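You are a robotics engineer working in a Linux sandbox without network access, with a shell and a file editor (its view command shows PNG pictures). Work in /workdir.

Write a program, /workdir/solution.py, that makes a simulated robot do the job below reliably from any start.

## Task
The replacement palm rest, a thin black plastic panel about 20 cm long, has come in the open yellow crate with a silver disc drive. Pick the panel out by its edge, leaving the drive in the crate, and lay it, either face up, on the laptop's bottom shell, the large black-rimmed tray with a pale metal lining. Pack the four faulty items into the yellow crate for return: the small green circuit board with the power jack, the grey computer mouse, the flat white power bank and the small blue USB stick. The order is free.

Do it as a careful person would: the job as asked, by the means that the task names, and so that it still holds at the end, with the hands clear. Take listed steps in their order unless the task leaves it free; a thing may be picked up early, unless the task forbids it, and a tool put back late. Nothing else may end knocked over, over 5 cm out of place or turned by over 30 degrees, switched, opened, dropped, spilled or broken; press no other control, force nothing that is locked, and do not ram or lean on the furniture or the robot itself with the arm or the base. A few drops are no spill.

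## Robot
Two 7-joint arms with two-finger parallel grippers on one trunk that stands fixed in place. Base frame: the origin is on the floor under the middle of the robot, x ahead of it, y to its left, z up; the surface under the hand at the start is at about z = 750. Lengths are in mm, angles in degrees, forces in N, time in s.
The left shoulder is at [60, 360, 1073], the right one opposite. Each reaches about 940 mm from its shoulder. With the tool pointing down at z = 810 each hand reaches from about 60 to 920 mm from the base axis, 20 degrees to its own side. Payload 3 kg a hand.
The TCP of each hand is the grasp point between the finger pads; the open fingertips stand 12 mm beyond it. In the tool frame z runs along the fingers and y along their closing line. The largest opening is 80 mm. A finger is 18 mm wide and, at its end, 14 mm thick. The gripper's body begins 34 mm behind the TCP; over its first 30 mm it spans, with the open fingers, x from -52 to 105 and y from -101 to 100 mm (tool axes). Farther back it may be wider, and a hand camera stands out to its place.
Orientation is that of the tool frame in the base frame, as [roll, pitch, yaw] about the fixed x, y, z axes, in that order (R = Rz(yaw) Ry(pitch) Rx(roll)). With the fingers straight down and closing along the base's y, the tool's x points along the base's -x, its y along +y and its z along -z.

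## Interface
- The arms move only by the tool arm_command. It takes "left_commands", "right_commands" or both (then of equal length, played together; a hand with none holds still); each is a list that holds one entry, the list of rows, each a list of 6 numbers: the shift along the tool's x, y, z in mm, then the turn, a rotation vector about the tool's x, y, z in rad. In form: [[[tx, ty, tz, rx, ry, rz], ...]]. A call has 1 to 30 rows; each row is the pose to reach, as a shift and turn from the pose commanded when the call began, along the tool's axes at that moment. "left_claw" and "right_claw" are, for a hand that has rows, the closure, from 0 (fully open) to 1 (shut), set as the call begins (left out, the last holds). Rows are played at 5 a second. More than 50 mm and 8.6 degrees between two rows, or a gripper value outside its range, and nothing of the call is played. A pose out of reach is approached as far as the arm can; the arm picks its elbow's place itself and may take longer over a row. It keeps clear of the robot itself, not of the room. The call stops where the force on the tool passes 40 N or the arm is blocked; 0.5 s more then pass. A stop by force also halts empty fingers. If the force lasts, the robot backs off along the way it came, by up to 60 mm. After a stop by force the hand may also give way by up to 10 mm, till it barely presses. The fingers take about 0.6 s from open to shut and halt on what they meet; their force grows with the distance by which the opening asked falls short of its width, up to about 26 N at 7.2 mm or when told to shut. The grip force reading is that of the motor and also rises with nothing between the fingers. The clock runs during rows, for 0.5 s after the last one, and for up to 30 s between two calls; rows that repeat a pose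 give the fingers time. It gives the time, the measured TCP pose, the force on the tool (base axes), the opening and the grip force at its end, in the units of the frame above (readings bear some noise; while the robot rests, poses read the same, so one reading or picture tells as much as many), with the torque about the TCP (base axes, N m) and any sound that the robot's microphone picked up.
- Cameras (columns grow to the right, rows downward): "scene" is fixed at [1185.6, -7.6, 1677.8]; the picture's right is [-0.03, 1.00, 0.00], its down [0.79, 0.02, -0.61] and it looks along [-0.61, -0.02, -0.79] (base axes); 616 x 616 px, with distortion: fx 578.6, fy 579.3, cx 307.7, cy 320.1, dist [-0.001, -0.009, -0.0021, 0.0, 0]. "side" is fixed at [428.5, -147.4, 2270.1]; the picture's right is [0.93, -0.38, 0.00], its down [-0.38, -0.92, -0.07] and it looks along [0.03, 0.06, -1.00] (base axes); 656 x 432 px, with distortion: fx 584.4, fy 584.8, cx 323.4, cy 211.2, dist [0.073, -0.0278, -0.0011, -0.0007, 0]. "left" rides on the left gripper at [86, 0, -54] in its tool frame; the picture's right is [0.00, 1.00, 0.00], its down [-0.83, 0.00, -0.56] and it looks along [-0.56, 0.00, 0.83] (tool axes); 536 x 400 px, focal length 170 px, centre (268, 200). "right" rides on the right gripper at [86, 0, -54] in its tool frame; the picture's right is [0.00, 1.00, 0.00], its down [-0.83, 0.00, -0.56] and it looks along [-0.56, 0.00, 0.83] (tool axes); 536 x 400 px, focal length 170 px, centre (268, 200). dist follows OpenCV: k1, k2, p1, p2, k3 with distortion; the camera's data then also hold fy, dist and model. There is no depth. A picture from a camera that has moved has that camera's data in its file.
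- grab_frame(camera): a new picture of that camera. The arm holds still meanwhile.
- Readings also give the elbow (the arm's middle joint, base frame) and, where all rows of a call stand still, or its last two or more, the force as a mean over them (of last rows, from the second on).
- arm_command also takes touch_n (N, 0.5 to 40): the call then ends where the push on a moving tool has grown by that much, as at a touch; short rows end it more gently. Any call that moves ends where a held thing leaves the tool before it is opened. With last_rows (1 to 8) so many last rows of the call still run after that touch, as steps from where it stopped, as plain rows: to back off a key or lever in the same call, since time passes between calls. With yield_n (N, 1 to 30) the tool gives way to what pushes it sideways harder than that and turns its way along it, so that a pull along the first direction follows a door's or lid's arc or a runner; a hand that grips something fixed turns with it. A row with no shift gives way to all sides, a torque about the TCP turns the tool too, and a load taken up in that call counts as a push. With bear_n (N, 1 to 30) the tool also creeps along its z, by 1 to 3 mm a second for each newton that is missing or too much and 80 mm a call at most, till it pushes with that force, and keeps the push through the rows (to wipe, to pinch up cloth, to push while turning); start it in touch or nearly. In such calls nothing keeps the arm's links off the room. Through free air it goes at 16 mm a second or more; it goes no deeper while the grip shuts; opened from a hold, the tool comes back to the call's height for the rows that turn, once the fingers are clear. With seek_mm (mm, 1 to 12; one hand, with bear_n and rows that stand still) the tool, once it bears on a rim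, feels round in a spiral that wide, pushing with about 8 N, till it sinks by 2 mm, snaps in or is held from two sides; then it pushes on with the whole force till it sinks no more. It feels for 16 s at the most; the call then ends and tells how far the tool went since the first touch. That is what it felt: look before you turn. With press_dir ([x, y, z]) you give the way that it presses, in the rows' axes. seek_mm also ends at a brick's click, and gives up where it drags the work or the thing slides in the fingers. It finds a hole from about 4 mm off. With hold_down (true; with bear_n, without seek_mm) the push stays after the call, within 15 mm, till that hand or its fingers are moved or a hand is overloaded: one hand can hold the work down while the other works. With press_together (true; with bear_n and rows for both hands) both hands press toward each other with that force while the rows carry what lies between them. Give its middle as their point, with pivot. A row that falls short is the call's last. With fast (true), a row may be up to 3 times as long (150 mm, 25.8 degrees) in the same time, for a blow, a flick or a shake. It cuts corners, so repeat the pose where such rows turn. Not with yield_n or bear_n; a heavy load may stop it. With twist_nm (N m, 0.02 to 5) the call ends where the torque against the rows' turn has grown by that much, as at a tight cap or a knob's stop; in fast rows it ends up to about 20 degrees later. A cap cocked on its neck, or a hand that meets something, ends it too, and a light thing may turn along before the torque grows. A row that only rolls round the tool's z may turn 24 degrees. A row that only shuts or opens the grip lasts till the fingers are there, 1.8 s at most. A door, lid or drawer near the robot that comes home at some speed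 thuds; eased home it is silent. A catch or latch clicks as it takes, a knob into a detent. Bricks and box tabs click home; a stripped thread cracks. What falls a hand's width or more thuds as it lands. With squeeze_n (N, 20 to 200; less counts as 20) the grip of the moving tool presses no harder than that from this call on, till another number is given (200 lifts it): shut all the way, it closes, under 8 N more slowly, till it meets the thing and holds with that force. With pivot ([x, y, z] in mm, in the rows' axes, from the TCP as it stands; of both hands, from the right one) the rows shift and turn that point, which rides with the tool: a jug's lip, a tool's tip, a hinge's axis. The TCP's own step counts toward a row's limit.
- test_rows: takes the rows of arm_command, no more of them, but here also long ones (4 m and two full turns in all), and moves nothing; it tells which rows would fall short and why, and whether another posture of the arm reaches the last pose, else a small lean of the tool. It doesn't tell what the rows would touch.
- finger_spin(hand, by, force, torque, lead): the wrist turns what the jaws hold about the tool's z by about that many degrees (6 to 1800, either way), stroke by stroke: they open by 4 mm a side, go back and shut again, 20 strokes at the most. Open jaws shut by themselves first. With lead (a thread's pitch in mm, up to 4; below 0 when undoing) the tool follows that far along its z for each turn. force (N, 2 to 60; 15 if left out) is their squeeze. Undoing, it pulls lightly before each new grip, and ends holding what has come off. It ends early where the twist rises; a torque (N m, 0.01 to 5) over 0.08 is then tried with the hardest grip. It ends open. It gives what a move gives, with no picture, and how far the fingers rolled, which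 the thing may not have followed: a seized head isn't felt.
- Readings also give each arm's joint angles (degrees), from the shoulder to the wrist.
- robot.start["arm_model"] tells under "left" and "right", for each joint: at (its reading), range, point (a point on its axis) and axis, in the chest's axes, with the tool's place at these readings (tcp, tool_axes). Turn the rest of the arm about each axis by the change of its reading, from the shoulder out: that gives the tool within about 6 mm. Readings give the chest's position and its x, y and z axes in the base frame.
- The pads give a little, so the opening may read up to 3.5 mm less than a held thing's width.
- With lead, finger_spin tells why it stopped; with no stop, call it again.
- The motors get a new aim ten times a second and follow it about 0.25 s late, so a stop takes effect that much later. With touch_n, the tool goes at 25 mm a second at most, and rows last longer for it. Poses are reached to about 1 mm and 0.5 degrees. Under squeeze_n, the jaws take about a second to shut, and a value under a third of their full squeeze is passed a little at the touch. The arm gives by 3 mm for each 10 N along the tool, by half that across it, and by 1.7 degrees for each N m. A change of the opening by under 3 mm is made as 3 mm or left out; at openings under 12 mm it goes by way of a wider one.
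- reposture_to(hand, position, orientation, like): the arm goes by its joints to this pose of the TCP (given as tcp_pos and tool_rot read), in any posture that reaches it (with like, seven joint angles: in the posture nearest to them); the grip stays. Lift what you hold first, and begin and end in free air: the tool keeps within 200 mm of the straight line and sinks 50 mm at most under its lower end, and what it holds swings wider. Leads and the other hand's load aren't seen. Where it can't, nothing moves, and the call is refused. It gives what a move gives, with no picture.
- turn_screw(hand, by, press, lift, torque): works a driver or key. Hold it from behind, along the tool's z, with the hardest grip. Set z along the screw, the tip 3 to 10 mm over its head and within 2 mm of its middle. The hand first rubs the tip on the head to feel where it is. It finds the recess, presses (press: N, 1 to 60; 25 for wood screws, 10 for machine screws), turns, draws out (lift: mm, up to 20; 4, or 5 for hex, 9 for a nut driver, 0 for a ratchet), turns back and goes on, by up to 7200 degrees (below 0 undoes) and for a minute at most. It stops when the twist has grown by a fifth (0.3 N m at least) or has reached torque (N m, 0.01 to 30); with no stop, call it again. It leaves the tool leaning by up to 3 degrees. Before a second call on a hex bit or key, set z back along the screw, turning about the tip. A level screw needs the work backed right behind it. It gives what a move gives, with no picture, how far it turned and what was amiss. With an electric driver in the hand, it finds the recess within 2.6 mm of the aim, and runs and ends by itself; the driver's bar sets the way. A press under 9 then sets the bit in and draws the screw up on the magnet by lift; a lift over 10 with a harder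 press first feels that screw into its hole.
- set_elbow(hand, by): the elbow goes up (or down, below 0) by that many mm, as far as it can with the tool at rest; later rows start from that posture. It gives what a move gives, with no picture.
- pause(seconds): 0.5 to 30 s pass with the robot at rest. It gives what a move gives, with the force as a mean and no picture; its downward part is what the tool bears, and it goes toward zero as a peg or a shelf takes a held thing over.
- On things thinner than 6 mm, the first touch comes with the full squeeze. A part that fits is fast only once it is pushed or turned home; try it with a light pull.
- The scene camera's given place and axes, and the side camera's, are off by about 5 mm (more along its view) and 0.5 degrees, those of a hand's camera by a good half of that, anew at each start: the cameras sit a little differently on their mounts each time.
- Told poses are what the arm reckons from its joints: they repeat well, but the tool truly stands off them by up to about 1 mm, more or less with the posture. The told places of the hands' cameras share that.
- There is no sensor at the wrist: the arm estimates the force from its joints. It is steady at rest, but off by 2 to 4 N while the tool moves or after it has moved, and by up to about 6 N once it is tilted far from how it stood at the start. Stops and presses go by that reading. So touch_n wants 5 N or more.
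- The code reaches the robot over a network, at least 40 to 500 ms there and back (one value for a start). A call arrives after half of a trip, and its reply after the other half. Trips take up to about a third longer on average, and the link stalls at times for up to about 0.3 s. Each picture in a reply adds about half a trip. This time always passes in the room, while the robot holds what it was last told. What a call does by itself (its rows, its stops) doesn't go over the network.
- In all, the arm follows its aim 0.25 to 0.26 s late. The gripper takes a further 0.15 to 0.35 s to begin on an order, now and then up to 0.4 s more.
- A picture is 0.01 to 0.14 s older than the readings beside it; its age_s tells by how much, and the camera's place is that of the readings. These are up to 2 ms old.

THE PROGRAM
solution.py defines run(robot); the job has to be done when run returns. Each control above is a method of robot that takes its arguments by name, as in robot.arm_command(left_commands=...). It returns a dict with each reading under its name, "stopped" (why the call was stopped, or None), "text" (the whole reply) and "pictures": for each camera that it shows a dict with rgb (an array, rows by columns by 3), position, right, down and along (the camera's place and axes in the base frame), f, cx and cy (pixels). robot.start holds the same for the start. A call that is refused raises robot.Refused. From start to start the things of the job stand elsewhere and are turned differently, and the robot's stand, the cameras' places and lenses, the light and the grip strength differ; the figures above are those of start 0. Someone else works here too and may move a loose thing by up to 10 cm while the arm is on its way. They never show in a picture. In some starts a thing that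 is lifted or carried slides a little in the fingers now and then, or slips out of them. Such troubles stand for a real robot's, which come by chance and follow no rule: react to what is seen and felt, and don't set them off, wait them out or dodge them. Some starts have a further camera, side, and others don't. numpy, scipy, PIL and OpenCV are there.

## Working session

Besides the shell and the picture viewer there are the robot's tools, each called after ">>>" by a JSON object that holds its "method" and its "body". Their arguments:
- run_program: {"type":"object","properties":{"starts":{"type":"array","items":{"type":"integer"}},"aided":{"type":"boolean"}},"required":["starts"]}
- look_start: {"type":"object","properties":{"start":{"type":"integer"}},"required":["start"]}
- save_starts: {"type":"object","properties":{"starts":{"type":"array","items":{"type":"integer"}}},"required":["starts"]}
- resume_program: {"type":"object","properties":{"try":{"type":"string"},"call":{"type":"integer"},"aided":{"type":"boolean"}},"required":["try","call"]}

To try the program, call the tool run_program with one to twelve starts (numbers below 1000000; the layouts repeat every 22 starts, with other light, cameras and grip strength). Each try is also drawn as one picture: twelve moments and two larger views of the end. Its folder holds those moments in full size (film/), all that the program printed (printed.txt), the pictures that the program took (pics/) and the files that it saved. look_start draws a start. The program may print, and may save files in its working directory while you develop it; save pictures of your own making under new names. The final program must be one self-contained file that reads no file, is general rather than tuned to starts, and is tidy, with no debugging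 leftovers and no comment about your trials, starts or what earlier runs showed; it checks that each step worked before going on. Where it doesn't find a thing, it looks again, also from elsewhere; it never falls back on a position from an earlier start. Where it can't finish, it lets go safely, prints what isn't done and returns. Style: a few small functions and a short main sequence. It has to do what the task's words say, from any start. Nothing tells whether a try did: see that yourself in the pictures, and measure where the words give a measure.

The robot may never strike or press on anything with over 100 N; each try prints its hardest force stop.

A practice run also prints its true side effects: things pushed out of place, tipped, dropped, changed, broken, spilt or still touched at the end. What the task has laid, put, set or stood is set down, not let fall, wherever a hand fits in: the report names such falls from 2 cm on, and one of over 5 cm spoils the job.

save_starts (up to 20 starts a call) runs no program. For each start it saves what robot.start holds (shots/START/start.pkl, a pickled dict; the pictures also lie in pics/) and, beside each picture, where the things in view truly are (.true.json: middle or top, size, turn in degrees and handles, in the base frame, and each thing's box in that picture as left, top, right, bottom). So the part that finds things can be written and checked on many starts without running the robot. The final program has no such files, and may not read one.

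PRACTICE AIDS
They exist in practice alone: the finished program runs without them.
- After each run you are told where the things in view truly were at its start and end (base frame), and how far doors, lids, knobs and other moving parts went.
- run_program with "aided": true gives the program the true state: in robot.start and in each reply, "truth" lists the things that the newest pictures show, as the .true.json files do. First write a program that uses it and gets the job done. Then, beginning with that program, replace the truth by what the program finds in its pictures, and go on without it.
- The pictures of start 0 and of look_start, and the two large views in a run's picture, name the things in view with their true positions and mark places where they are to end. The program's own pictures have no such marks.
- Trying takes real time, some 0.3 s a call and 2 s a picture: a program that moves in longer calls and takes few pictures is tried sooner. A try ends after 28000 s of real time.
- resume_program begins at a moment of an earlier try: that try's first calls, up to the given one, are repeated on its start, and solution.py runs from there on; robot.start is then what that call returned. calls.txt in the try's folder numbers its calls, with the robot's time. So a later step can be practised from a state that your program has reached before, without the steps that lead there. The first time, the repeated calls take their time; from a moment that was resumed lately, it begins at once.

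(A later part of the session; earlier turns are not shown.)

>>> {"method": "run_program", "body": {"starts": [164,165,166,167,168,169,170,171,172,173,174,175], "aided": true}}

```text
start 164: the program ran to its end; ended at 337 s after 148 calls; force stops 0; side effects: none; picture: runs/034_start164/film.png
truly, at the start (base frame, mm): palm rest middle [468.0, -41.0, 839.0], turned -164.0 degrees; laptop bottom shell middle [831.0, -17.0, 775.0], turned 90.0 degrees; power bank middle [478.0, 343.0, 758.0], turned 97.0 degrees; parts bin middle [548.0, 52.0, 812.0], turned -178.0 degrees; power jack board middle [403.0, 183.0, 757.0], turned 170.0 degrees; computer mouse middle [469.0, -404.0, 769.0], turned -47.0 degrees; usb stick middle [503.0, 220.0, 754.0], turned 63.0 degrees; tweezers leg middle [652.0, 253.0, 754.0], turned to -0.0 degrees (shut 0.0, open 6.0); tweezers middle [658.0, 256.0, 754.0], turned 90.0 degrees; disc drive tray middle [397.0, -91.0, 755.0], slid to 0.0 (shut 0.0, open 95.0)
truly, at the end (base frame, mm): palm rest middle [829.0, -4.0, 785.0], turned 90.0 degrees; laptop bottom shell middle [831.0, -17.0, 775.0], turned 90.0 degrees; power bank middle [554.0, 81.0, 773.0], turned 94.0 degrees; parts bin middle [556.0, 52.0, 812.0], turned -176.0 degrees; power jack board middle [515.0, 92.0, 762.0], turned -172.0 degrees; computer mouse middle [558.0, 17.0, 773.0], turned -80.0 degrees; usb stick middle [532.0, 118.0, 758.0], turned 9.0 degrees
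truly, parts that move: tweezers leg turns from 0 (shut) to 6 (open) degrees: -0 at the start, -0 to -0 on the way, -0 at the end; disc drive tray slides from 0 (shut) to 95 (open) mm: 0 at the start, 0 to 0 on the way, 0 at the end; bit case lid turns from 0 (shut) to 180 (open) degrees: 180 at the start, 180 to 180 on the way, 180 at the end; fan rotor turns from 0 (shut) to 360 (open) degrees: 0 at the start, 0 to 0 on the way, 0 at the end; hinge leaf turns from 0 (shut) to 175 (open) degrees: -0 at the start, -0 to -0 on the way, -0 at the end; multimeter dial turns from 0 (shut) to 120 (open) degrees: 0 at the start, 0 to 0 on the way, 0 at the end; bench socket switch turns from -14 (shut) to 14 (open) degrees: -14 at the start, -14 to -14 on the way, -14 at the end
The drive is not seen lying in the crate; it is left where it is.
sim 337 s, real 438 s

start 165: the program ran to its end; ended at 442 s after 171 calls; force stops 0; side effects: none; picture: runs/034_start165/film.png
truly, at the start (base frame, mm): palm rest middle [311.0, -37.0, 841.0], turned -179.0 degrees; laptop bottom shell middle [681.0, 33.0, 775.0], turned 90.0 degrees; power bank middle [395.0, 302.0, 758.0], turned -87.0 degrees; parts bin middle [326.0, -77.0, 812.0], turned -89.0 degrees; power jack board middle [256.0, 160.0, 757.0], turned 19.0 degrees; computer mouse middle [285.0, -367.0, 769.0], turned -69.0 degrees; usb stick middle [340.0, 164.0, 754.0], turned -71.0 degrees; soldering iron cord middle [682.0, -227.0, 777.0]; soldering iron plug middle [565.0, -420.0, 807.0], turned 90.0 degrees; tweezers leg middle [502.0, 303.0, 754.0], turned to -0.0 degrees (shut 0.0, open 6.0); tweezers middle [508.0, 306.0, 754.0], turned 90.0 degrees; disc drive middle [317.0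, -80.0, 808.0], turned -179.0 degrees; steel parts dish middle [580.0, 350.0, 759.0], turned 86.0 degrees; disc drive tray middle [312.0, -86.0, 799.0], slid to 0.0 (shut 0.0, open 95.0); display hinge rail middle [740.0, -165.0, 754.0], turned 177.0 degrees
truly, at the end (base frame, mm): palm rest middle [679.0, 56.0, 785.0], turned 2.0 degrees; laptop bottom shell middle [681.0, 33.0, 775.0], turned 90.0 degrees; power bank middle [327.0, -79.0, 782.0], turned -179.0 degrees; parts bin middle [326.0, -79.0, 812.0], turned -89.0 degrees; power jack board middle [273.0, -116.0, 774.0], turned 90.0 degrees; computer mouse middle [327.0, -74.0, 809.0], turned 0.0 degrees; usb stick middle [268.0, -57.0, 771.0], turned -90.0 degrees
truly, parts that move: tweezers leg turns from 0 (shut) to 6 (open) degrees: -0 at the start, -0 to -0 on the way, -0 at the end; disc drive tray slides from 0 (shut) to 95 (open) mm: 0 at the start, 0 to 0 on the way, 0 at the end; bit case lid turns from 0 (shut) to 180 (open) degrees: 180 at the start, 180 to 180 on the way, 180 at the end; fan rotor turns from 0 (shut) to 360 (open) degrees: 0 at the start, 0 to 0 on the way, 0 at the end; bench socket switch turns from -14 (shut) to 14 (open) degrees: -14 at the start, -14 to -14 on the way, -14 at the end; hinge leaf turns from 0 (shut) to 175 (open) degrees: -0 at the start, -0 to -0 on the way, -0 at the end
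Setback: the USB stick has moved
sim 442 s, real 577 s

start 166: the program ran to its end; ended at 349 s after 147 calls; force stops 0; side effects: none; picture: runs/034_start166/film.png
truly, at the start (base frame, mm): palm rest middle [414.0, -26.0, 847.0], turned -175.0 degrees; laptop bottom shell middle [781.0, 33.0, 775.0], turned 90.0 degrees; power bank middle [428.0, 360.0, 758.0], turned -136.0 degrees; parts bin middle [425.0, -75.0, 812.0], turned 95.0 degrees; power jack board middle [550.0, 156.0, 757.0], turned 173.0 degrees; computer mouse middle [489.0, -406.0, 769.0], turned -154.0 degrees; usb stick middle [501.0, 229.0, 754.0], turned 142.0 degrees; tweezers middle [608.0, 306.0, 754.0], turned 90.0 degrees; tweezers leg middle [602.0, 303.0, 754.0], turned to -0.0 degrees (shut 0.0, open 6.0); soldering iron cord middle [782.0, -227.0, 777.0]; steel parts dish middle [680.0, 350.0, 759.0], turned 86.0 degrees; disc drive middle [414.0, -53.0, 816.0], turned -175.0 degrees; soldering iron plug middle [665.0, -420.0, 807.0], turned 90.0 degrees; display hinge rail middle [841.0, -165.0, 754.0], turned 177.0 degrees; disc drive tray middle [410.0, -57.0, 806.0], slid to 0.0 (shut 0.0, open 95.0); laptop display middle [796.0, 19.0, 758.0], turned 90.0 degrees
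truly, at the end (base frame, mm): palm rest middle [777.0, 40.0, 784.0], turned 177.0 degrees; laptop bottom shell middle [781.0, 33.0, 775.0], turned 90.0 degrees; power bank middle [426.0, -76.0, 789.0], turned -175.0 degrees; parts bin middle [425.0, -76.0, 812.0], turned 95.0 degrees; power jack board middle [474.0, -39.0, 777.0], turned 95.0 degrees; computer mouse middle [423.0, -80.0, 816.0], turned 7.0 degrees; usb stick middle [494.0, -37.0, 763.0], turned 96.0 degrees
truly, parts that move: tweezers leg turns from 0 (shut) to 6 (open) degrees: -0 at the start, -0 to -0 on the way, -0 at the end; disc drive tray slides from 0 (shut) to 95 (open) mm: 0 at the start, 0 to 0 on the way, 0 at the end; bit case lid turns from 0 (shut) to 180 (open) degrees: 180 at the start, 180 to 180 on the way, 180 at the end; bench socket switch turns from -14 (shut) to 14 (open) degrees: -14 at the start, -14 to -14 on the way, -14 at the end; fan rotor turns from 0 (shut) to 360 (open) degrees: 0 at the start, 0 to 0 on the way, 0 at the end; hinge leaf turns from 0 (shut) to 175 (open) degrees: -0 at the start, -0 to -0 on the way, -0 at the end; multimeter dial turns from 0 (shut) to 120 (open) degrees: 0 at the start, 0 to 0 on the way, 0 at the end; board holder jaw slides from 0 (shut) to 60 (open) mm: -0 at the start, -0 to -0 on the way, -0 at the end
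sim 349 s, real 486 s

start 167: the program ran to its end; ended at 430 s after 182 calls; force stops 0; side effects: none; picture: runs/034_start167/film.png
truly, at the start (base frame, mm): palm rest middle [360.0, -50.0, 881.0], turned 180.0 degrees; laptop bottom shell middle [731.0, -17.0, 775.0], turned 90.0 degrees; power bank middle [442.0, 369.0, 758.0], turned 77.0 degrees; parts bin middle [380.0, -6.0, 812.0], turned 118.0 degrees; power jack board middle [305.0, 261.0, 757.0], turned -90.0 degrees; computer mouse middle [413.0, -518.0, 769.0], turned -95.0 degrees; usb stick middle [484.0, 212.0, 754.0], turned 171.0 degrees; disc drive eject button middle [377.0, -123.0, 890.0], slid to -0.0 (shut 0.0, open 2.0); steel parts dish middle [630.0, 300.0, 759.0], turned 86.0 degrees; tweezers leg middle [552.0, 253.0, 754.0], turned to -0.0 degrees (shut 0.0, open 6.0); tweezers middle [558.0, 256.0, 754.0], turned 90.0 degrees; disc drive tray middle [352.0, -69.0, 889.0], slid to 0.0 (shut 0.0, open 95.0); disc drive middle [356.0, -58.0, 890.0], turned -173.0 degrees; small plastic cup middle [600.0, 480.0, 772.0], turned 90.0 degrees; modem card middle [778.0, 265.0, 754.0], turned 78.0 degrees; laptop speaker middle [783.0, 224.0, 756.0], turned 105.0 degrees
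truly, at the end (base frame, mm): palm rest middle [750.0, -15.0, 782.0], turned -90.0 degrees; laptop bottom shell middle [731.0, -17.0, 775.0], turned 90.0 degrees; power bank middle [381.0, 3.0, 782.0], turned 29.0 degrees; parts bin middle [378.0, 1.0, 812.0], turned 119.0 degrees; power jack board middle [417.0, 64.0, 772.0], turned -62.0 degrees; computer mouse middle [372.0, 10.0, 808.0], turned 32.0 degrees; usb stick middle [417.0, 64.0, 758.0], turned 114.0 degrees
truly, parts that move: disc drive eject button slides from 0 (shut) to 2 (open) mm: -0 at the start, -0 to -0 on the way, -0 at the end; tweezers leg turns from 0 (shut) to 6 (open) degrees: -0 at the start, -0 to -0 on the way, -0 at the end; disc drive tray slides from 0 (shut) to 95 (open) mm: 0 at the start, 0 to 6.5 on the way, 6.5 at the end; bit case lid turns from 0 (shut) to 180 (open) degrees: 180 at the start, 180 to 180 on the way, 180 at the end; bench socket switch turns from -14 (shut) to 14 (open) degrees: -14 at the start, -14 to -14 on the way, -14 at the end; fan rotor turns from 0 (shut) to 360 (open) degrees: 0 at the start, 0 to 0 on the way, 0 at the end; board holder jaw slides from 0 (shut) to 60 (open) mm: -0 at the start, -0 to -0 on the way, -0 at the end
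The drive is not seen lying in the crate; it is left where it is.
Setback: the left arm was stopped: stopped in row 15 (left hand): the held thing left the tool; the commanded pose is now the measured one
Setback: the left arm was stopped: stopped in row 5 (left hand): the held thing left the tool; the commanded pose is now the measured one
Setback: the right arm was stopped: stopped in row 9 (right hand): the held thing left the tool; the commanded pose is now the measured one
sim 430 s, real 662 s

start 168: the program ran to its end; ended at 346 s after 146 calls; force stops 0; side effects: none; picture: runs/034_start168/film.png
truly, at the start (base frame, mm): palm rest middle [410.0, 0.0, 881.0], turned -180.0 degrees; laptop bottom shell middle [781.0, 33.0, 775.0], turned 90.0 degrees; power bank middle [448.0, 549.0, 757.0], turned 44.0 degrees; parts bin middle [446.0, -38.0, 812.0], turned 124.0 degrees; power jack board middle [536.0, 293.0, 757.0], turned -14.0 degrees; computer mouse middle [380.0, -364.0, 769.0], turned -21.0 degrees; usb stick middle [461.0, 204.0, 754.0], turned 92.0 degrees; tweezers leg middle [602.0, 303.0, 754.0], turned to -0.0 degrees (shut 0.0, open 6.0); tweezers middle [608.0, 306.0, 754.0], turned 90.0 degrees; small plastic cup middle [650.0, 530.0, 772.0], turned 90.0 degrees; steel parts dish middle [680.0, 350.0, 759.0], turned 86.0 degrees; disc drive middle [406.0, -8.0, 890.0], turned -173.0 degrees; disc drive tray middle [402.0, -19.0, 889.0], slid to 0.0 (shut 0.0, open 95.0); soldering iron cord middle [782.0, -227.0, 777.0]; foam swab middle [668.0, 584.0, 753.0], turned 1.0 degrees
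truly, at the end (base frame, mm): palm rest middle [789.0, 32.0, 782.0], turned 85.0 degrees; laptop bottom shell middle [781.0, 33.0, 775.0], turned 90.0 degrees; power bank middle [447.0, -43.0, 782.0], turned 33.0 degrees; parts bin middle [448.0, -42.0, 812.0], turned 123.0 degrees; power jack board middle [472.0, 18.0, 783.0], turned -55.0 degrees; computer mouse middle [448.0, -38.0, 809.0], turned -148.0 degrees; usb stick middle [476.0, 22.0, 771.0], turned 123.0 degrees
truly, parts that move: tweezers leg turns from 0 (shut) to 6 (open) degrees: -0 at the start, -0 to -0 on the way, -0 at the end; disc drive tray slides from 0 (shut) to 95 (open) mm: 0 at the start, 0 to 0 on the way, 0 at the end; bit case lid turns from 0 (shut) to 180 (open) degrees: 180 at the start, 180 to 180 on the way, 180 at the end; bench socket switch turns from -14 (shut) to 14 (open) degrees: -14 at the start, -14 to -14 on the way, -14 at the end; disc drive eject button slides from 0 (shut) to 2 (open) mm: -0 at the start, -0 to -0 on the way, -0 at the end; fan rotor turns from 0 (shut) to 360 (open) degrees: 0 at the start, 0 to 0 on the way, 0 at the end; multimeter dial turns from 0 (shut) to 120 (open) degrees: 0 at the start, 0 to 0 on the way, 0 at the end
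sim 346 s, real 496 s

start 169: the program ran to its end; ended at 564 s after 226 calls; force stops 0; side effects: computer mouse was let fall 4 cm into its place; picture: runs/034_start169/film.png
truly, at the start (base frame, mm): palm rest middle [332.0, -98.0, 832.0], turned 179.0 degrees; laptop bottom shell middle [731.0, -67.0, 775.0], turned 90.0 degrees; power bank middle [334.0, 444.0, 757.0], turned -39.0 degrees; parts bin middle [435.0, -191.0, 812.0], turned 179.0 degrees; power jack board middle [356.0, 270.0, 757.0], turned 132.0 degrees; computer mouse middle [442.0, -394.0, 769.0], turned -55.0 degrees; usb stick middle [478.0, 86.0, 754.0], turned -5.0 degrees; tweezers leg middle [552.0, 203.0, 754.0], turned to -0.0 degrees (shut 0.0, open 6.0); tweezers middle [558.0, 206.0, 754.0], turned 90.0 degrees; disc drive middle [309.0, -109.0, 809.0], turned 179.0 degrees; steel parts dish middle [630.0, 250.0, 759.0], turned 86.0 degrees; disc drive tray middle [307.0, -119.0, 804.0], slid to 0.0 (shut 0.0, open 95.0)
truly, at the end (base frame, mm): palm rest middle [734.0, -74.0, 786.0], turned -88.0 degrees; laptop bottom shell middle [731.0, -67.0, 775.0], turned 90.0 degrees; power bank middle [437.0, -163.0, 779.0], turned -92.0 degrees; parts bin middle [436.0, -191.0, 812.0], turned 179.0 degrees; power jack board middle [458.0, -137.0, 761.0], turned 0.0 degrees; computer mouse middle [424.0, -226.0, 773.0], turned -88.0 degrees; usb stick middle [437.0, -110.0, 758.0], turned 171.0 degrees
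truly, parts that move: tweezers leg turns from 0 (shut) to 6 (open) degrees: -0 at the start, -0 to -0 on the way, -0 at the end; disc drive tray slides from 0 (shut) to 95 (open) mm: 0 at the start, 0 to 0 on the way, 0 at the end; multimeter dial turns from 0 (shut) to 120 (open) degrees: 0 at the start, 0 to 0 on the way, 0 at the end; bit case lid turns from 0 (shut) to 180 (open) degrees: 180 at the start, 180 to 180 on the way, 180 at the end; bench socket switch turns from -14 (shut) to 14 (open) degrees: -14 at the start, -14 to -14 on the way, -14 at the end; fan rotor turns from 0 (shut) to 360 (open) degrees: 0 at the start, 0 to 0 on the way, 0 at the end; disc drive eject button slides from 0 (shut) to 2 (open) mm: -0 at the start, -0 to -0 on the way, -0 at the end
The drive is not seen lying in the crate; it is left where it is.
Setback: the left arm was stopped: stopped in row 9 (left hand): the held thing left the tool; the commanded pose is now the measured one
Setback: the left arm was stopped: stopped in row 8 (left hand): the held thing left the tool; the commanded pose is now the measured one
sim 564 s, real 728 s

start 170: the program ran to its end; ended at 420 s after 187 calls; force stops 0; side effects: none; picture: runs/034_start170/film.png
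truly, at the start (base frame, mm): palm rest middle [395.0, -44.0, 832.0], turned -167.0 degrees; laptop bottom shell middle [781.0, -17.0, 775.0], turned 90.0 degrees; power bank middle [360.0, 326.0, 758.0], turned 168.0 degrees; parts bin middle [490.0, 7.0, 812.0], turned 13.0 degrees; power jack board middle [339.0, 133.0, 757.0], turned 98.0 degrees; computer mouse middle [543.0, -450.0, 769.0], turned -105.0 degrees; usb stick middle [464.0, 383.0, 754.0], turned 28.0 degrees; tweezers leg middle [602.0, 253.0, 754.0], turned to -0.0 degrees (shut 0.0, open 6.0); tweezers middle [608.0, 256.0, 754.0], turned 90.0 degrees; disc drive middle [359.0, -56.0, 804.0], turned -167.0 degrees; disc drive tray middle [359.0, -67.0, 800.0], slid to 0.0 (shut 0.0, open 95.0); steel parts dish middle [680.0, 300.0, 759.0], turned 86.0 degrees; small plastic cup middle [650.0, 480.0, 772.0], turned 90.0 degrees; soldering iron plug middle [665.0, -470.0, 807.0], turned 90.0 degrees; soldering iron cord middle [782.0, -277.0, 777.0]; foam swab middle [668.0, 534.0, 753.0], turned 1.0 degrees
truly, at the end (base frame, mm): palm rest middle [781.0, -25.0, 786.0], turned -90.0 degrees; laptop bottom shell middle [781.0, -17.0, 775.0], turned 90.0 degrees; power bank middle [499.0, 11.0, 772.0], turned 104.0 degrees; parts bin middle [500.0, 9.0, 812.0], turned 14.0 degrees; power jack board middle [549.0, -40.0, 770.0], turned -157.0 degrees; computer mouse middle [492.0, 10.0, 801.0], turned -75.0 degrees; usb stick middle [547.0, -47.0, 758.0], turned 13.0 degrees
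truly, parts that move: tweezers leg turns from 0 (shut) to 6 (open) degrees: -0 at the start, -0 to -0 on the way, -0 at the end; disc drive tray slides from 0 (shut) to 95 (open) mm: 0 at the start, 0 to 0 on the way, 0 at the end; bit case lid turns from 0 (shut) to 180 (open) degrees: 180 at the start, 180 to 180 on the way, 180 at the end; bench socket switch turns from -14 (shut) to 14 (open) degrees: -14 at the start, -14 to -14 on the way, -14 at the end; fan rotor turns from 0 (shut) to 360 (open) degrees: 0 at the start, 0 to 0 on the way, 0 at the end; multimeter dial turns from 0 (shut) to 120 (open) degrees: 0 at the start, 0 to 0 on the way, 0 at the end; disc drive eject button slides from 0 (shut) to 2 (open) mm: -0 at the start, -0 to -0 on the way, -0 at the end
The drive is not seen lying in the crate; it is left where it is.
sim 420 s, real 565 s

start 171: the program ran to its end; ended at 353 s after 154 calls; force stops 0; side effects: none; picture: runs/034_start171/film.png
truly, at the start (base frame, mm): palm rest middle [360.0, -100.0, 881.0], turned -180.0 degrees; laptop bottom shell middle [731.0, -67.0, 775.0], turned 90.0 degrees; power bank middle [421.0, 464.0, 757.0], turned 20.0 degrees; parts bin middle [381.0, -57.0, 812.0], turned 26.0 degrees; power jack board middle [416.0, 149.0, 757.0], turned 172.0 degrees; computer mouse middle [357.0, -383.0, 769.0], turned -110.0 degrees; usb stick middle [323.0, 130.0, 754.0], turned 40.0 degrees; disc drive tray middle [352.0, -119.0, 889.0], slid to 0.0 (shut 0.0, open 95.0); disc drive middle [356.0, -108.0, 890.0], turned -173.0 degrees; steel parts dish middle [630.0, 250.0, 759.0], turned 86.0 degrees; tweezers middle [558.0, 206.0, 754.0], turned 90.0 degrees; tweezers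 leg middle [552.0, 203.0, 754.0], turned to -0.0 degrees (shut 0.0, open 6.0); modem card middle [778.0, 215.0, 754.0], turned 78.0 degrees; laptop speaker middle [783.0, 174.0, 756.0], turned 105.0 degrees; bit case lid middle [815.0, 197.0, 753.0], turned to 180.0 degrees (shut 0.0, open 180.0); latch block middle [825.0, 229.0, 757.0], turned 110.0 degrees
truly, at the end (base frame, mm): palm rest middle [744.0, -87.0, 783.0], turned -98.0 degrees; laptop bottom shell middle [731.0, -68.0, 775.0], turned 90.0 degrees; power bank middle [374.0, -57.0, 782.0], turned -64.0 degrees; parts bin middle [375.0, -59.0, 812.0], turned 26.0 degrees; power jack board middle [382.0, -156.0, 767.0], turned -152.0 degrees; computer mouse middle [370.0, -59.0, 809.0], turned -64.0 degrees; usb stick middle [377.0, -122.0, 771.0], turned 26.0 degrees
truly, parts that move: disc drive tray slides from 0 (shut) to 95 (open) mm: 0 at the start, 0 to 0 on the way, 0 at the end; tweezers leg turns from 0 (shut) to 6 (open) degrees: -0 at the start, -0 to -0 on the way, -0 at the end; bit case lid turns from 0 (shut) to 180 (open) degrees: 180 at the start, 180 to 180 on the way, 180 at the end; multimeter dial turns from 0 (shut) to 120 (open) degrees: 0 at the start, 0 to 0 on the way, 0 at the end; bench socket switch turns from -14 (shut) to 14 (open) degrees: -14 at the start, -14 to -14 on the way, -14 at the end; fan rotor turns from 0 (shut) to 360 (open) degrees: 0 at the start, 0 to 0 on the way, 0 at the end
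Setback: the mouse has moved
sim 353 s, real 490 s

start 172: the program ran to its end; ended at 354 s after 142 calls; force stops 0; side effects: none; picture: runs/034_start172/film.png
truly, at the start (base frame, mm): palm rest middle [410.0, -50.0, 881.0], turned 180.0 degrees; laptop bottom shell middle [781.0, -17.0, 775.0], turned 90.0 degrees; power bank middle [541.0, 380.0, 758.0], turned -89.0 degrees; parts bin middle [475.0, -33.0, 812.0], turned 62.0 degrees; power jack board middle [360.0, 170.0, 757.0], turned 66.0 degrees; computer mouse middle [472.0, -254.0, 769.0], turned -68.0 degrees; usb stick middle [459.0, 185.0, 754.0], turned -81.0 degrees; disc drive tray middle [402.0, -69.0, 889.0], slid to 0.0 (shut 0.0, open 95.0); disc drive middle [406.0, -58.0, 890.0], turned -173.0 degrees; tweezers leg middle [602.0, 253.0, 754.0], turned to -0.0 degrees (shut 0.0, open 6.0); tweezers middle [608.0, 256.0, 754.0], turned 90.0 degrees; steel parts dish middle [680.0, 300.0, 759.0], turned 86.0 degrees; small plastic cup middle [650.0, 480.0, 772.0], turned 90.0 degrees; soldering iron cord middle [782.0, -277.0, 777.0]
truly, at the end (base frame, mm): palm rest middle [762.0, -12.0, 788.0], turned 170.0 degrees; laptop bottom shell middle [781.0, -17.0, 775.0], turned 90.0 degrees; power bank middle [480.0, -29.0, 783.0], turned 154.0 degrees; parts bin middle [479.0, -29.0, 812.0], turned 64.0 degrees; power jack board middle [512.0, -84.0, 774.0], turned 62.0 degrees; computer mouse middle [480.0, -27.0, 809.0], turned -25.0 degrees; usb stick middle [537.0, -32.0, 771.0], turned -116.0 degrees
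truly, parts that move: disc drive tray slides from 0 (shut) to 95 (open) mm: 0 at the start, 0 to 0 on the way, 0 at the end; tweezers leg turns from 0 (shut) to 6 (open) degrees: -0 at the start, -0 to -0 on the way, -0 at the end; bit case lid turns from 0 (shut) to 180 (open) degrees: 180 at the start, 180 to 180 on the way, 180 at the end; bench socket switch turns from -14 (shut) to 14 (open) degrees: -14 at the start, -14 to -14 on the way, -14 at the end; fan rotor turns from 0 (shut) to 360 (open) degrees: 0 at the start, 0 to 0 on the way, 0 at the end; multimeter dial turns from 0 (shut) to 120 (open) degrees: 0 at the start, 0 to 0 on the way, 0 at the end
Setback: the right arm was stopped: stopped in row 5 (right hand): the held thing left the tool; the commanded pose is now the measured one
sim 354 s, real 491 s

start 173: the program ran to its end; ended at 488 s after 198 calls; force stops 0; side effects: none; picture: runs/034_start173/film.png
truly, at the start (base frame, mm): palm rest middle [499.0, -14.0, 834.0], turned 171.0 degrees; laptop bottom shell middle [881.0, 33.0, 775.0], turned 90.0 degrees; power bank middle [552.0, 419.0, 758.0], turned 74.0 degrees; parts bin middle [597.0, -26.0, 812.0], turned -9.0 degrees; power jack board middle [471.0, 266.0, 757.0], turned -43.0 degrees; computer mouse middle [580.0, -432.0, 769.0], turned 68.0 degrees; usb stick middle [608.0, 219.0, 754.0], turned -31.0 degrees; disc drive middle [477.0, -29.0, 811.0], turned 171.0 degrees; disc drive tray middle [475.0, -39.0, 806.0], slid to 0.0 (shut 0.0, open 95.0); tweezers leg middle [702.0, 303.0, 754.0], turned to -0.0 degrees (shut 0.0, open 6.0); tweezers middle [708.0, 306.0, 754.0], turned 90.0 degrees; steel parts dish middle [780.0, 350.0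, 759.0], turned 86.0 degrees
truly, at the end (base frame, mm): palm rest middle [882.0, 19.0, 786.0], turned -85.0 degrees; laptop bottom shell middle [881.0, 33.0, 775.0], turned 90.0 degrees; power bank middle [604.0, -53.0, 778.0], turned -98.0 degrees; parts bin middle [607.0, -30.0, 812.0], turned -8.0 degrees; power jack board middle [607.0, -77.0, 763.0], turned -21.0 degrees; computer mouse middle [615.0, 10.0, 773.0], turned 86.0 degrees; usb stick middle [611.0, -112.0, 758.0], turned -34.0 degrees
truly, parts that move: disc drive tray slides from 0 (shut) to 95 (open) mm: 0 at the start, 0 to 0 on the way, 0 at the end; tweezers leg turns from 0 (shut) to 6 (open) degrees: -0 at the start, -0 to -0 on the way, -0 at the end; fan rotor turns from 0 (shut) to 360 (open) degrees: 0 at the start, 0 to 0 on the way, 0 at the end; bit case lid turns from 0 (shut) to 180 (open) degrees: 180 at the start, 180 to 180 on the way, 180 at the end; multimeter dial turns from 0 (shut) to 120 (open) degrees: 0 at the start, 0 to 0 on the way, 0 at the end; bench socket switch turns from -14 (shut) to 14 (open) degrees: -14 at the start, -14 to -14 on the way, -14 at the end; disc drive eject button slides from 0 (shut) to 2 (open) mm: -0 at the start, -0 to -0 on the way, -0 at the end; board holder jaw slides from 0 (shut) to 60 (open) mm: -0 at the start, -0 to -0 on the way, -0 at the end
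The drive is not seen lying in the crate; it is left where it is.
sim 488 s, real 660 s

start 174: the program ran to its end; ended at 394 s after 140 calls; force stops 0; side effects: none; picture: runs/034_start174/film.png
truly, at the start (base frame, mm): palm rest middle [410.0, -50.0, 881.0], turned -180.0 degrees; laptop bottom shell middle [781.0, -17.0, 775.0], turned 90.0 degrees; power bank middle [407.0, 338.0, 758.0], turned 48.0 degrees; parts bin middle [405.0, -120.0, 812.0], turned 2.0 degrees; power jack board middle [439.0, 217.0, 757.0], turned 50.0 degrees; computer mouse middle [506.0, -390.0, 769.0], turned 7.0 degrees; usb stick middle [517.0, 44.0, 754.0], turned 135.0 degrees; disc drive tray middle [402.0, -69.0, 889.0], slid to 0.0 (shut 0.0, open 95.0); disc drive middle [406.0, -58.0, 890.0], turned -173.0 degrees; tweezers middle [608.0, 256.0, 754.0], turned 90.0 degrees; tweezers leg middle [602.0, 253.0, 754.0], turned to -0.0 degrees (shut 0.0, open 6.0); steel parts dish middle [680.0, 300.0, 759.0], turned 86.0 degrees; modem card middle [828.0, 265.0, 754.0], turned 78.0 degrees; laptop speaker middle [833.0, 224.0, 756.0], turned 105.0 degrees; small plastic cup middle [650.0, 480.0, 772.0], turned 90.0 degrees; bit case lid middle [864.0, 247.0, 753.0], turned to 180.0 degrees (shut 0.0, open 180.0)
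truly, at the end (base frame, mm): palm rest middle [783.0, -27.0, 786.0], turned -88.0 degrees; laptop bottom shell middle [781.0, -17.0, 775.0], turned 90.0 degrees; power bank middle [403.0, -118.0, 783.0], turned 92.0 degrees; parts bin middle [403.0, -120.0, 812.0], turned 2.0 degrees; power jack board middle [373.0, -181.0, 778.0], turned 5.0 degrees; computer mouse middle [396.0, -119.0, 809.0], turned 91.0 degrees; usb stick middle [376.0, -201.0, 771.0], turned -169.0 degrees
truly, parts that move: disc drive tray slides from 0 (shut) to 95 (open) mm: 0 at the start, 0 to 0 on the way, 0 at the end; tweezers leg turns from 0 (shut) to 6 (open) degrees: -0 at the start, -0 to -0 on the way, -0 at the end; bit case lid turns from 0 (shut) to 180 (open) degrees: 180 at the start, 180 to 180 on the way, 180 at the end; bench socket switch turns from -14 (shut) to 14 (open) degrees: -14 at the start, -14 to -14 on the way, -14 at the end; fan rotor turns from 0 (shut) to 360 (open) degrees: 0 at the start, 0 to 0 on the way, 0 at the end; multimeter dial turns from 0 (shut) to 120 (open) degrees: 0 at the start, 0 to 0 on the way, 0 at the end
sim 393 s, real 520 s

start 175: the program ran to its end; ended at 424 s after 194 calls; force stops 0; side effects: power bank was dropped, not set down; power bank was let fall 13 cm into its place; picture: runs/034_start175/film.png
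truly, at the start (base frame, mm): palm rest middle [360.0, -100.0, 881.0], turned -180.0 degrees; laptop bottom shell middle [731.0, -67.0, 775.0], turned 90.0 degrees; power bank middle [397.0, 459.0, 757.0], turned -165.0 degrees; parts bin middle [412.0, -129.0, 812.0], turned -88.0 degrees; power jack board middle [376.0, 294.0, 757.0], turned -54.0 degrees; computer mouse middle [374.0, -367.0, 769.0], turned 31.0 degrees; usb stick middle [505.0, 129.0, 754.0], turned 48.0 degrees; tweezers leg middle [552.0, 203.0, 754.0], turned to -0.0 degrees (shut 0.0, open 6.0); tweezers middle [558.0, 206.0, 754.0], turned 90.0 degrees; steel parts dish middle [630.0, 250.0, 759.0], turned 86.0 degrees; small plastic cup middle [600.0, 430.0, 772.0], turned 90.0 degrees; disc drive middle [356.0, -108.0, 890.0], turned -173.0 degrees; soldering iron cord middle [732.0, -327.0, 777.0]; disc drive tray middle [352.0, -119.0, 889.0], slid to 0.0 (shut 0.0, open 95.0); laptop display middle [746.0, -81.0, 758.0], turned 90.0 degrees; foam swab middle [618.0, 484.0, 753.0], turned 1.0 degrees
truly, at the end (base frame, mm): palm rest middle [733.0, -77.0, 787.0], turned -179.0 degrees; laptop bottom shell middle [731.0, -67.0, 775.0], turned 90.0 degrees; power bank middle [407.0, -133.0, 802.0], turned 165.0 degrees; parts bin middle [412.0, -133.0, 812.0], turned -88.0 degrees; power jack board middle [330.0, -143.0, 762.0], turned -92.0 degrees; computer mouse middle [410.0, -115.0, 823.0], turned -176.0 degrees; usb stick middle [359.0, -100.0, 771.0], turned 97.0 degrees
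truly, parts that move: tweezers leg turns from 0 (shut) to 6 (open) degrees: -0 at the start, -0 to -0 on the way, -0 at the end; disc drive tray slides from 0 (shut) to 95 (open) mm: 0 at the start, 0 to 0 on the way, 0 at the end; bit case lid turns from 0 (shut) to 180 (open) degrees: 180 at the start, 180 to 180 on the way, 180 at the end; bench socket switch turns from -14 (shut) to 14 (open) degrees: -14 at the start, -14 to -14 on the way, -14 at the end; fan rotor turns from 0 (shut) to 360 (open) degrees: 0 at the start, 0 to 0 on the way, 0 at the end; multimeter dial turns from 0 (shut) to 120 (open) degrees: 0 at the start, 0 to 0 on the way, 0 at the end; board holder jaw slides from 0 (shut) to 60 (open) mm: -0 at the start, -0 to -0 on the way, -0 at the end
Setback: the left arm was stopped: stopped in row 15 (left hand): the held thing left the tool; the commanded pose is now the measured one
Setback: the left arm was stopped: stopped in row 6 (left hand): the held thing left the tool; the commanded pose is now the measured one
sim 424 s, real 582 s
```

```bash
cd /workdir; dev/lg 034_start175 | grep -v find_shape | awk '/pick .*68/{f=1} f' | head -60 | cut -c1-210
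```

```text
 260.2 365 #110 pick ('left', 68, ([ -1.3, 0.2, -17.7, 46.1, -0. , -174. ]))
 264.1 371 #111 truth moved power bank [396, 459, 757] -> [459, 162, 832] -172.0 17
 264.1 371 #111 arm l 16 [459.5 167.4 841.3] [-179. -13. 98.] w 67.5 F [1.7, -0.2, -2.5] q [ 43 12 -14 142 -12 35 -43] 
 267.9 377 #112 truth moved power bank [459, 162, 832] -> [407, -133, 802] 166.0 23
 267.9 377 #112 truth moved power jack board [359, -104, 783] -> [326, -139, 771] -109.0 61
 267.9 377 #112 arm l 15 [ 377.5 -126.9 949.7] [180. 4. 92.] w 49.9 F [-0.1, 0.7, -0.4] q [ 58 13 -2 122 3 42 -34] row 15 (left hand): the held thing left the tool; the commanded pose is now
 267.9 377 #112 PRINT Setback: the left arm was stopped: row 15 (left hand): the held thing left the tool; the commanded pose is now the measured one
 269.8 379 #113 truth moved power jack board [326, -139, 771] -> [330, -143, 762] -92.0 3
 269.8 379 #113 arm l 6 [ 377.5 -126.8 949.7] [180. 4. 92.] w 49.9 F [0.1, 0.5, -0.1] q [ 58 13 -2 122 3 42 -34] 
 272.0 381 #114 arm l 6 [ 377.5 -126.8 949.7] [180. 4. 92.] w 80.1 F [0, 0.8, 0] q [ 58 13 -2 122 3 42 -34] 
 273.2 382 #115 arm l 2 [ 377.4 -126.7 990.2] [180. 4. 92.] w 80.1 F [1.3, 0.4, -0.1] q [ 58 9 -1 120 3 48 -33] 
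 277.4 387 #116 arm l 17 [381.6 460.5 990.1] [-180. -20. -180.] w 80.1 F [0.3, -0.7, 0.9] q [ 16 -22 -30 149 -15 71 -3] 
 279.9 390 #118 arm l 6 [320.8 290.7 989.4] [ 180. -28. -180.] w 80.1 F [1.1, 0.8, 0.5] q [ 28 -26 -16 155 -1 78 15] 
 282.3 393 #120 arm l 6 [405.6 450.7 990.6] [-179. -20. 180.] w 80.1 F [0.2, 0.2, 0.6] q [ 17 -17 -29 145 -12 71 -4] 
 284.4 397 #122 arm l 4 [360.4 328.4 988.5] [ 179. -28. -180.] w 80.1 F [0.1, 0, -0.9] q [ 25 -21 -20 150 -4 77 10] 
 287.6 401 #124 arm l 10 [664.3 451.3 987.7] [-180. -21. 180.] w 80.1 F [1, -0.5, -0.6] q [ 14 31 -26 89 9 84 -15] 
 290.3 404 #126 arm l 7 [491.6 326.4 989. ] [ 180. -20. -180.] w 80.1 F [1.4, 0.2, 1.3] q [ 26 -3 -22 132 0 70 4] 
 292.8 407 #128 arm l 6 [404. 150.3 990.4] [180. -20. 180.] w 80.1 F [1.7, 1.1, 0.3] q [ 36 -9 -8 139 8 68 23] 
 295.1 411 #130 arm l 5 [357.3 317.3 989.9] [-180. -28. -180.] w 80.1 F [0.6, -0.1, -0.3] q [ 27 -21 -20 150 -2 77 11] 
 298.5 415 #132 arm l 11 [665.1 148.4 987.9] [180. -20. 180.] w 80.1 F [-0.3, -0.9, 1.4] q [ 30 34 -17 81 14 86 11] 
 300.2 418 #134 arm l 2 [621.6 149.5 988.9] [ 180. -20. -180.] w 80.1 F [0.7, 0.1, -0.6] q [ 33 26 -17 94 13 81 12] 
 303.1 423 #136 arm l 8 [ 601.9 157.3 1241.2] [ 180. -20. -180.] w 80.1 F [1.3, -0.5, -1] q [ 29 21 -16 63 11 116 17] 
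 306.7 427 #137 arm l 15 [ 330.5 569. 1239.4] [-180. -0. 180.] w 80.1 F [-0.1, -0.4, -0.4] q [ 16 -50 -33 128 -24 96 -10] 
 310.6 431 #138 arm r 15 [ 403.3 -149.9 988.8] [-180. -20. -180.] w 80.1 F [-0.4, 0.4, 1.5] q [ -2 -10 30 139 14 69 19] 
 313.0 434 #140 arm r 6 [ 322.5 -318.8 989.9] [-180. -28. 180.] w 80.1 F [-1.8, -0.3, 1.8] q [-10 -27 17 155 9 79 -1] 
 316.5 438 #142 arm r 11 [ 664.2 -149.1 990.3] [ 180. -20. -180.] w 80.1 F [-2, 0, 1.2] q [ 0 35 24 81 -6 85 23] 
 319.1 443 #144 arm r 7 [ 465.5 -275.1 989.8] [180. -20. 180.] w 80.1 F [-2.1, 2, 2.1] q [-12 -6 22 135 6 70 7] 
 321.6 447 #146 arm r 6 [ 404.6 -449.1 991.6] [-180. -20. 180.] w 80.1 F [-3, -0.6, 2.3] q [-21 -16 8 146 -3 69 -12] 
 323.6 450 #148 arm r 4 [ 322.6 -367.4 989.5] [-180. -28. 180.] w 80.1 F [-0.9, -0.2, 0] q [-16 -28 15 156 5 79 -6] 
 327.1 455 #150 arm r 11 [ 665.3 -449.6 988.2] [ 180. -20. -180.] w 80.1 F [-2.7, 0.7, 1.5] q [-17 28 12 89 -7 84 -4] 
 329.4 458 #152 arm r 5 [ 582.3 -570.6 990.6] [ 180. -20. -180.] w 80.1 F [0.1, 0.3, -0.2] q [-26 18 7 104 -9 77 -16] 
 333.6 463 #154 arm r 14 [ 404.5 -131. 987.8] [-180. -26. 180.] w 80.1 F [-1.1, 0.8, 2.8] q [ 0 -4 28 133 14 74 21] 
 333.6 465 #155 see_packed ('power bank', True)
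 336.5 468 #156 arm r 7 [ 395.4 -367.9 990.2] [-180. -28. 180.] w 80.1 F [-1.8, 1.5, 2.6] q [-17 -14 15 143 2 78 -4] 
 336.5 471 #157 best_ways (300, 43, ((35.9), 13.4, 'left'))
 341.4 476 #158 arm r 8 [ 396.2 -367.7 1240.7] [-180. -28. 180.] w 80.1 F [-1.2, -1, -1.1] q [-18 -21 14 113 2 116 -6] 
 343.5 479 #159 arm r 7 [ 330.7 -569.8 1239.4] [ 180. -0. -180.] w 80.1 F [-1.5, 1.6, -0.6] q [-25 -39 -9 129 -5 90 -32] 
 347.8 483 #160 arm l 14 [ 351.9 107. 1107.3] [180. 0. 150.] w 80.1 F [-0.3, -0.1, 0] q [ 40 -30 1 143 0 67 11] 
 351.4 487 #161 arm l 14 [ 372.2 -361.3 980.1] [180. 0. 121.] w 80.1 F [-0.1, -0.4, 0.2] q [ 61 55 12 48 -10 78 11] 
 354.2 491 #162 arm l 7 [ 372.7 -361.9 818.3] [-180. 0. 121.] w 80.1 F [1, 0.1, -0.3] q [ 61 65 11 53 -11 62 11] 
 357.4 495 #164 arm l 7 [ 372. -360.5 764. ] [-180. 0. 121.] w 80.1 F [-0.1, 0.2, -0.9] q [ 61 71 10 50 -11 59 11] 
 359.7 497 #165 arm l 6 [ 373.2 -359.7 764. ] [-180. 0. 121.] w 58.1 F [0.7, 0.6, -0.7] q [ 61 71 10 50 -11 59 11] 
 359.7 497 #165 INHAND computer mouse [-6.8 -0.9 -5. ] tilt 1
 359.7 497 #165 pick ('left', 60, ([ -8.3, -0.7, -14. , 0. , -0.3, -179.9]))
 361.4 501 #166 truth moved computer mouse [376, -366, 769] -> [355, -376, 769] 37.0 14
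 361.4 501 #166 arm l 19 [ 381.6 -351.5 889.3] [180. 0. 120.] w 42.0 F [-0.4, -0.1, -0.3] q [ 59 57 11 58 -10 66 10] row 6 (left hand): the held thing left the tool; the commanded pose is no
 361.4 501 #166 PRINT Setback: the left arm was stopped: row 6 (left hand): the held thing left the tool; the commanded pose is now the measured one
 363.3 502 #167 arm l 6 [ 381.8 -351.5 889.4] [180. 0. 120.] w 42.0 F [-0.2, -0.4, 0.2] q [ 59 57 11 58 -11 66 10] 
 364.4 503 #168 arm l 2 [ 381.6 -351.1 919.7] [180. 0. 120.] w 42.0 F [0.4, 1, 0.1] q [ 59 55 11 57 -10 69 10] 
 366.6 505 #169 arm l 6 [ 381.6 -351.2 920. ] [180. 0. 120.] w 80.1 F [0.4, 0.8, 0.8] q [ 59 55 11 57 -10 69 10] 
 369.4 508 #170 arm l 10 [ 332. -243.3 1239.4] [180. 0. 120.] w 80.1 F [-0.1, -0.6, -1.5] q [55 23 15 63 -6 95 9] 
 374.8 514 #171 arm l 24 [ 329.7 569.7 1240.8] [-180. 0. -180.] w 80.1 F [0.2, 0.2, 0.3] q [ 18 -51 -34 128 -26 98 -8] 
 377.5 517 #172 arm r 10 [ 395.2 -367.7 988.9] [-180. -28. 180.] w 80.1 F [-1.8, 0.1, 1.6] q [-14 -13 13 143 2 78 -3] 
 377.5 520 #173 best_ways (300, 33, ((38.5), 22.9, 'right'))
 382.1 525 #174 arm r 7 [ 359.2 -378.7 979.9] [-180. -15. 137.] w 80.1 F [0.4, -0.9, 1.6] q [-20 -31 12 161 16 63 24] 
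 384.2 527 #175 arm r 7 [ 359.4 -379. 819.8] [180. -15. 137.] w 80.1 F [-2.7, 1.1, 2.5] q [-19 0 14 165 20 29 19] 
 387.4 531 #177 arm r 7 [ 358.1 -379.3 766.5] [180. -15. 137.] w 80.1 F [-1.9, 0.2, 2.8] q [-19 13 14 163 21 17 17] 
 389.6 534 #178 arm r 6 [ 358.2 -379.4 766.6] [180. -15. 137.] w 62.3 F [-1.9, 0.5, 2.9] q [-19 13 14 163 21 17 17] 
 389.6 534 #178 INHAND computer mouse [ 5.7 2.4 -1. ] tilt 15
 389.6 534 #178 pick ('right', 60, ([ 2.9, 0.1, -16.6, -21.8, 1.6, 168.8]))
```

```bash
cd /workdir; dev/lg 034_start167 | awk '/find_panel/{f=1} f' | head -62 | cut -c1-190
```

```text
 66.0 84 #34 find_panel (([358.6, -50.1, 881.5, 0. , 0. , -0.3]), (65.0), ([360, -50, 881], 180, 0))
 66.0 85 #34 find_shape ('drive', ([355.5, -58. , 884. , 6.7]), 0.95, ([356, -58, 890], -173, 0), 'pic', 12)
 66.0 89 #34 best_ways (2000, 9, ((18.6), 14.2, 'right'))
 76.2 97 #35 arm l 5 [ 386.8 98.5 1240. ] [-180. 0. 85.] w 80.0 F [0.7, -0.6, -1.2] q [ 17 -26 17 119 8 86 -63] 
 79.8 101 #36 arm l 14 [ 329.7 570. 1240.3] [-180. 0. -180.] w 80.0 F [-1.3, -2.8, -2.7] q [-21 -39 -11 129 -7 89 -30] 
 83.4 104 #37 arm r 14 [ 415.4 -178.4 1119.5] [ 90. 0. -160.] w 80.0 F [-0.6, -1.5, -2.9] q [ 22 -8 -26 142 70 104 -47] 
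 86.2 108 #38 arm r 6 [ 415.2 -178. 1119.1] [ 90. 0. -160.] w 32.5 F [-0.7, -1.2, -2.8] q [ 22 -8 -26 142 70 104 -47] 
 88.2 109 #39 arm r 6 [ 416.2 -178.4 909.3] [ 90. 0. -160.] w 32.5 F [-0.2, -0.9, -1.6] q [ 21 26 -24 137 73 106 -75] 
 91.8 113 #40 arm r 10 [ 403. -139.5 879.9] [ 90. 0. -160.] w 32.5 F [0.9, -1.1, -2.9] q [ 24 29 -21 138 78 103 -78] 
 94.2 116 #41 arm r 6 [ 402.9 -139.6 879.6] [ 90. -0. -161.] w 8.8 F [0.6, -1.1, -3.2] q [ 24 29 -21 138 79 103 -78] 
 94.2 116 #41 INHAND palm rest [10.9 2.2 98.7] tilt 0
 99.6 127 #42 truth moved palm rest [360, -50, 882] -> [399, -40, 880] -151.0 14
 99.6 127 #42 truth moved disc drive [356, -58, 890] -> [398, -47, 891] -144.0 14
 99.6 127 #42 arm r 23 [477.8 -96.2 900. ] [ 103. -5. -132.] w 8.8 F [1, -0.3, -5] q [ 30 37 -20 108 60 107 -61] 
 105.0 139 #43 truth moved palm rest [399, -40, 880] -> [389, -25, 854] -151.0 65
 105.0 139 #43 truth moved parts bin [380, -6, 812] -> [378, 1, 812] 119.0 0
 105.0 139 #43 truth moved disc drive [398, -47, 891] -> [354, 18, 808] -151.0 53
 105.0 139 #43 arm r 23 [446.3 -39. 933.7] [ 154. -18. -143.] w 8.8 F [0.8, 0.4, -2.2] q [ 55 15 -24 121 32 70 -20] 
 110.3 151 #44 arm r 23 [ 412.8 -68.1 1105.6] [ 170. -6. -151.] w 8.8 F [0.1, 0.2, -2.7] q [ 65 -16 -27 129 4 70 9] 
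 110.3 151 #44 take_panel (([ 45. , -90.3]), ([-0.3, 0.9]))
 113.9 157 #45 arm r 13 [ 665.9 31.5 1101.2] [-119. -10. -108.] w 8.8 F [-0.9, 0.7, -2.8] q [ 67 23 -29 99 -63 50 4] 
 115.9 162 #46 truth moved palm rest [740, -12, 1055] -> [743, -13, 871] -91.0 150
 115.9 162 #46 arm r 6 [667.8 31.3 916.9] [-118. -10. -108.] w 8.8 F [-0.8, 0.2, -1.7] q [ 65 40 -28 99 -70 42 24] 
 118.6 166 #47 truth moved palm rest [743, -13, 871] -> [742, -14, 824] -91.0 151
 118.6 166 #47 arm r 7 [667. 30.6 867.9] [-118. -10. -109.] w 8.8 F [2.4, 1.1, 0.8] q [ 64 46 -28 97 -72 41 29] 
 121.6 171 #48 truth moved palm rest [742, -14, 824] -> [739, -13, 806] -91.0 162
 121.6 171 #48 arm r 6 [666.5 30.5 867.5] [-118. -10. -108.] w 80.0 F [0.2, 1.1, -1.4] q [ 64 46 -28 97 -72 40 28] 
 125.8 178 #49 truth moved palm rest [739, -13, 806] -> [750, -15, 782] -90.0 178
 125.8 178 #49 arm r 17 [664.2 20.3 828.4] [-148. -0. -116.] w 80.0 F [0.8, 1.3, -0.4] q [ 44 44 -10 96 -42 33 8] 
 130.0 182 #50 arm r 17 [638.7 15.6 886.6] [-168. 0. -116.] w 80.0 F [-0.2, 1.8, -0.3] q [ 28 35 7 99 -22 42 -14] 
 131.8 185 #51 arm r 4 [ 638.8 15.4 1003.2] [-168. 0. -116.] w 80.0 F [0, -0.4, -0.3] q [ 27 25 10 96 -18 55 -18] 
 134.6 187 #52 arm r 10 [ 664.6 -14.4 1002.3] [-180. -10. 180.] w 80.0 F [0.8, 2.3, 0.2] q [26 36 4 75 3 78 29] 
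 134.6 189 #53 find_flat_panel (([748., -8., 750., 0.]), 0.68, ([750, -15, 782], -90, 178), 'pic', 13)
 136.9 191 #54 arm r 3 [ 664.7 -15.1 1075.1] [-180. -10. 180.] w 80.0 F [0, 1.4, -1.4] q [26 35 4 66 2 88 29] 
 139.7 193 #55 arm r 10 [ 323.7 3.1 1074.3] [180. -10. 170.] w 80.0 F [1.1, 0.9, -1.1] q [ 35 -15 14 133 14 67 53] 
 141.2 195 #57 arm r 1 [ 324.1 3.8 1081.5] [180. -10. 170.] w 80.0 F [0.3, 0.5, -1.3] q [ 35 -15 14 132 14 68 53] 
 143.8 198 #58 arm r 9 [ 378.8 -5.2 1081.8] [-180. -24. -130.] w 80.0 F [-0.1, 1.6, -0.5] q [ 36 3 13 111 -1 91 -1] 
 146.8 201 #60 arm r 8 [ 387.8 -110.3 1078.2] [-180. 0. -85.] w 80.0 F [-0.4, 1.4, 0.9] q [ 38 -24 -1 142 -1 61 -57] 
 146.8 204 #61 find_crate (([375.3, 0.7, 750. , 0. , 0. , 118.5]), (35.3), ([378, 1, 812], 119, 0))
 149.7 207 #62 arm r 5 [396.4 25.5 989.9] [-180. -26. -86.] w 80.0 F [-0.8, 1.4, 0.4] q [ 43 11 12 116 -19 76 -31] 
 149.7 208 #63 truth moved disc drive eject button [377, -123, 890] -> [385, -12, 862] None None
 149.7 209 #63 find_shape ('drive', ([393.1, 5.5, 754. , 121.5]), 0.1, ([354, 18, 808], -151, 53), 'pic', 17)
 149.7 209 #63 find_shape ('drive', ([388.3, 2.1, 770. , 117.5]), 0.1, ([354, 18, 808], -151, 53), 'pic', 17)
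 149.7 209 #63 find_shape ('drive', ([359.8, 48.4, 790. , -63.5]), 0.11, ([354, 18, 808], -151, 53), 'pic', 17)
 154.5 213 #64 arm r 14 [409.7 12.7 989.8] [-180. -26. -180.] w 80.0 F [0.9, 1.9, 1.1] q [ 37 10 4 116 16 74 34] 
 154.5 215 #65 find_shape ('drive', ([ 370.8, 42.6, 754. , -151.5]), 0.25, ([354, 18, 808], -151, 53), 'pic', 18)
 154.5 216 #65 find_shape ('drive', ([ 370.2, 33.2, 770. , -151.5]), 0.23, ([354, 18, 808], -151, 53), 'pic', 18)
 154.5 217 #65 find_shape ('drive', ([360.8, 46.3, 790. , 117.5]), 0.18, ([354, 18, 808], -151, 53), 'pic', 18)
 154.5 217 #65 see_packed ('drive', False)
 154.5 217 #65 PRINT The drive is not seen lying in the crate; it is left where it is.
 158.1 220 #66 arm r 8 [ 409.7 12.8 1240.1] [-180. -26. -180.] w 80.0 F [0.5, 1.7, -0.5] q [ 35 5 5 86 16 108 42] 
 162.3 222 #67 arm r 17 [ 327.9 -569.8 1239.4] [180. -0. 180.] w 80.0 F [1.1, 1.1, -0.6] q [ 18 -51 -34 128 -26 98 -8] 
 166.7 225 #68 arm l 14 [484.5 212.7 987.7] [ 180. -20. -180.] w 80.0 F [1.4, 1, -0.9] q [ -6 0 23 129 6 71 14] 
 166.7 228 #69 find_shape ('USB stick', ([489.2, 210.8, 750. , 172. ]), 0.84, ([484, 212, 754], 171, 0), 'pic', 19)
 166.7 228 #69 find_shape ('USB stick', ([487.3, 209.8, 750. , 174. ]), 0.52, ([484, 212, 754], 171, 0), 'pic', 19)
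 166.7 235 #69 best_ways (560, 30, ((27.6), 24, 'left'))
 171.0 237 #70 arm l 2 [499.7 208.4 979.8] [-180. -15. 172.] w 80.0 F [1.1, 1, -0.8] q [ -5 1 23 129 2 65 9] 
 173.4 240 #71 arm l 8 [499.5 209. 790.1] [180. -15. 172.] w 80.0 F [0.1, -1.8, 1.9] q [ -3 25 20 132 -10 39 17] 
 173.4 241 #72 find_shape ('USB stick', ([489.2, 210.8, 750. , 171. ]), 0.83, ([484, 212, 754], 171, 0), 'pic', 20)
 177.1 244 #73 arm l 6 [500. 208.5 789.9] [180. -15. 172.] w 48.0 F [-0.5, -1.5, 0.2] q [ -3 25 20 132 -10 39 17] 
 178.8 247 #74 arm l 3 [498.7 209.6 766.6] [180. -15. 172.] w 48.0 F [1.3, -2.1, -0.3] q [ -2 28 18 132 -12 37 18] 
 181.2 249 #75 arm l 6 [498.7 209.7 766.6] [180. -15. 172.] w 16.9 F [1.3, -2.1, -0.5] q [ -2 28 18 132 -12 36 18] 
```

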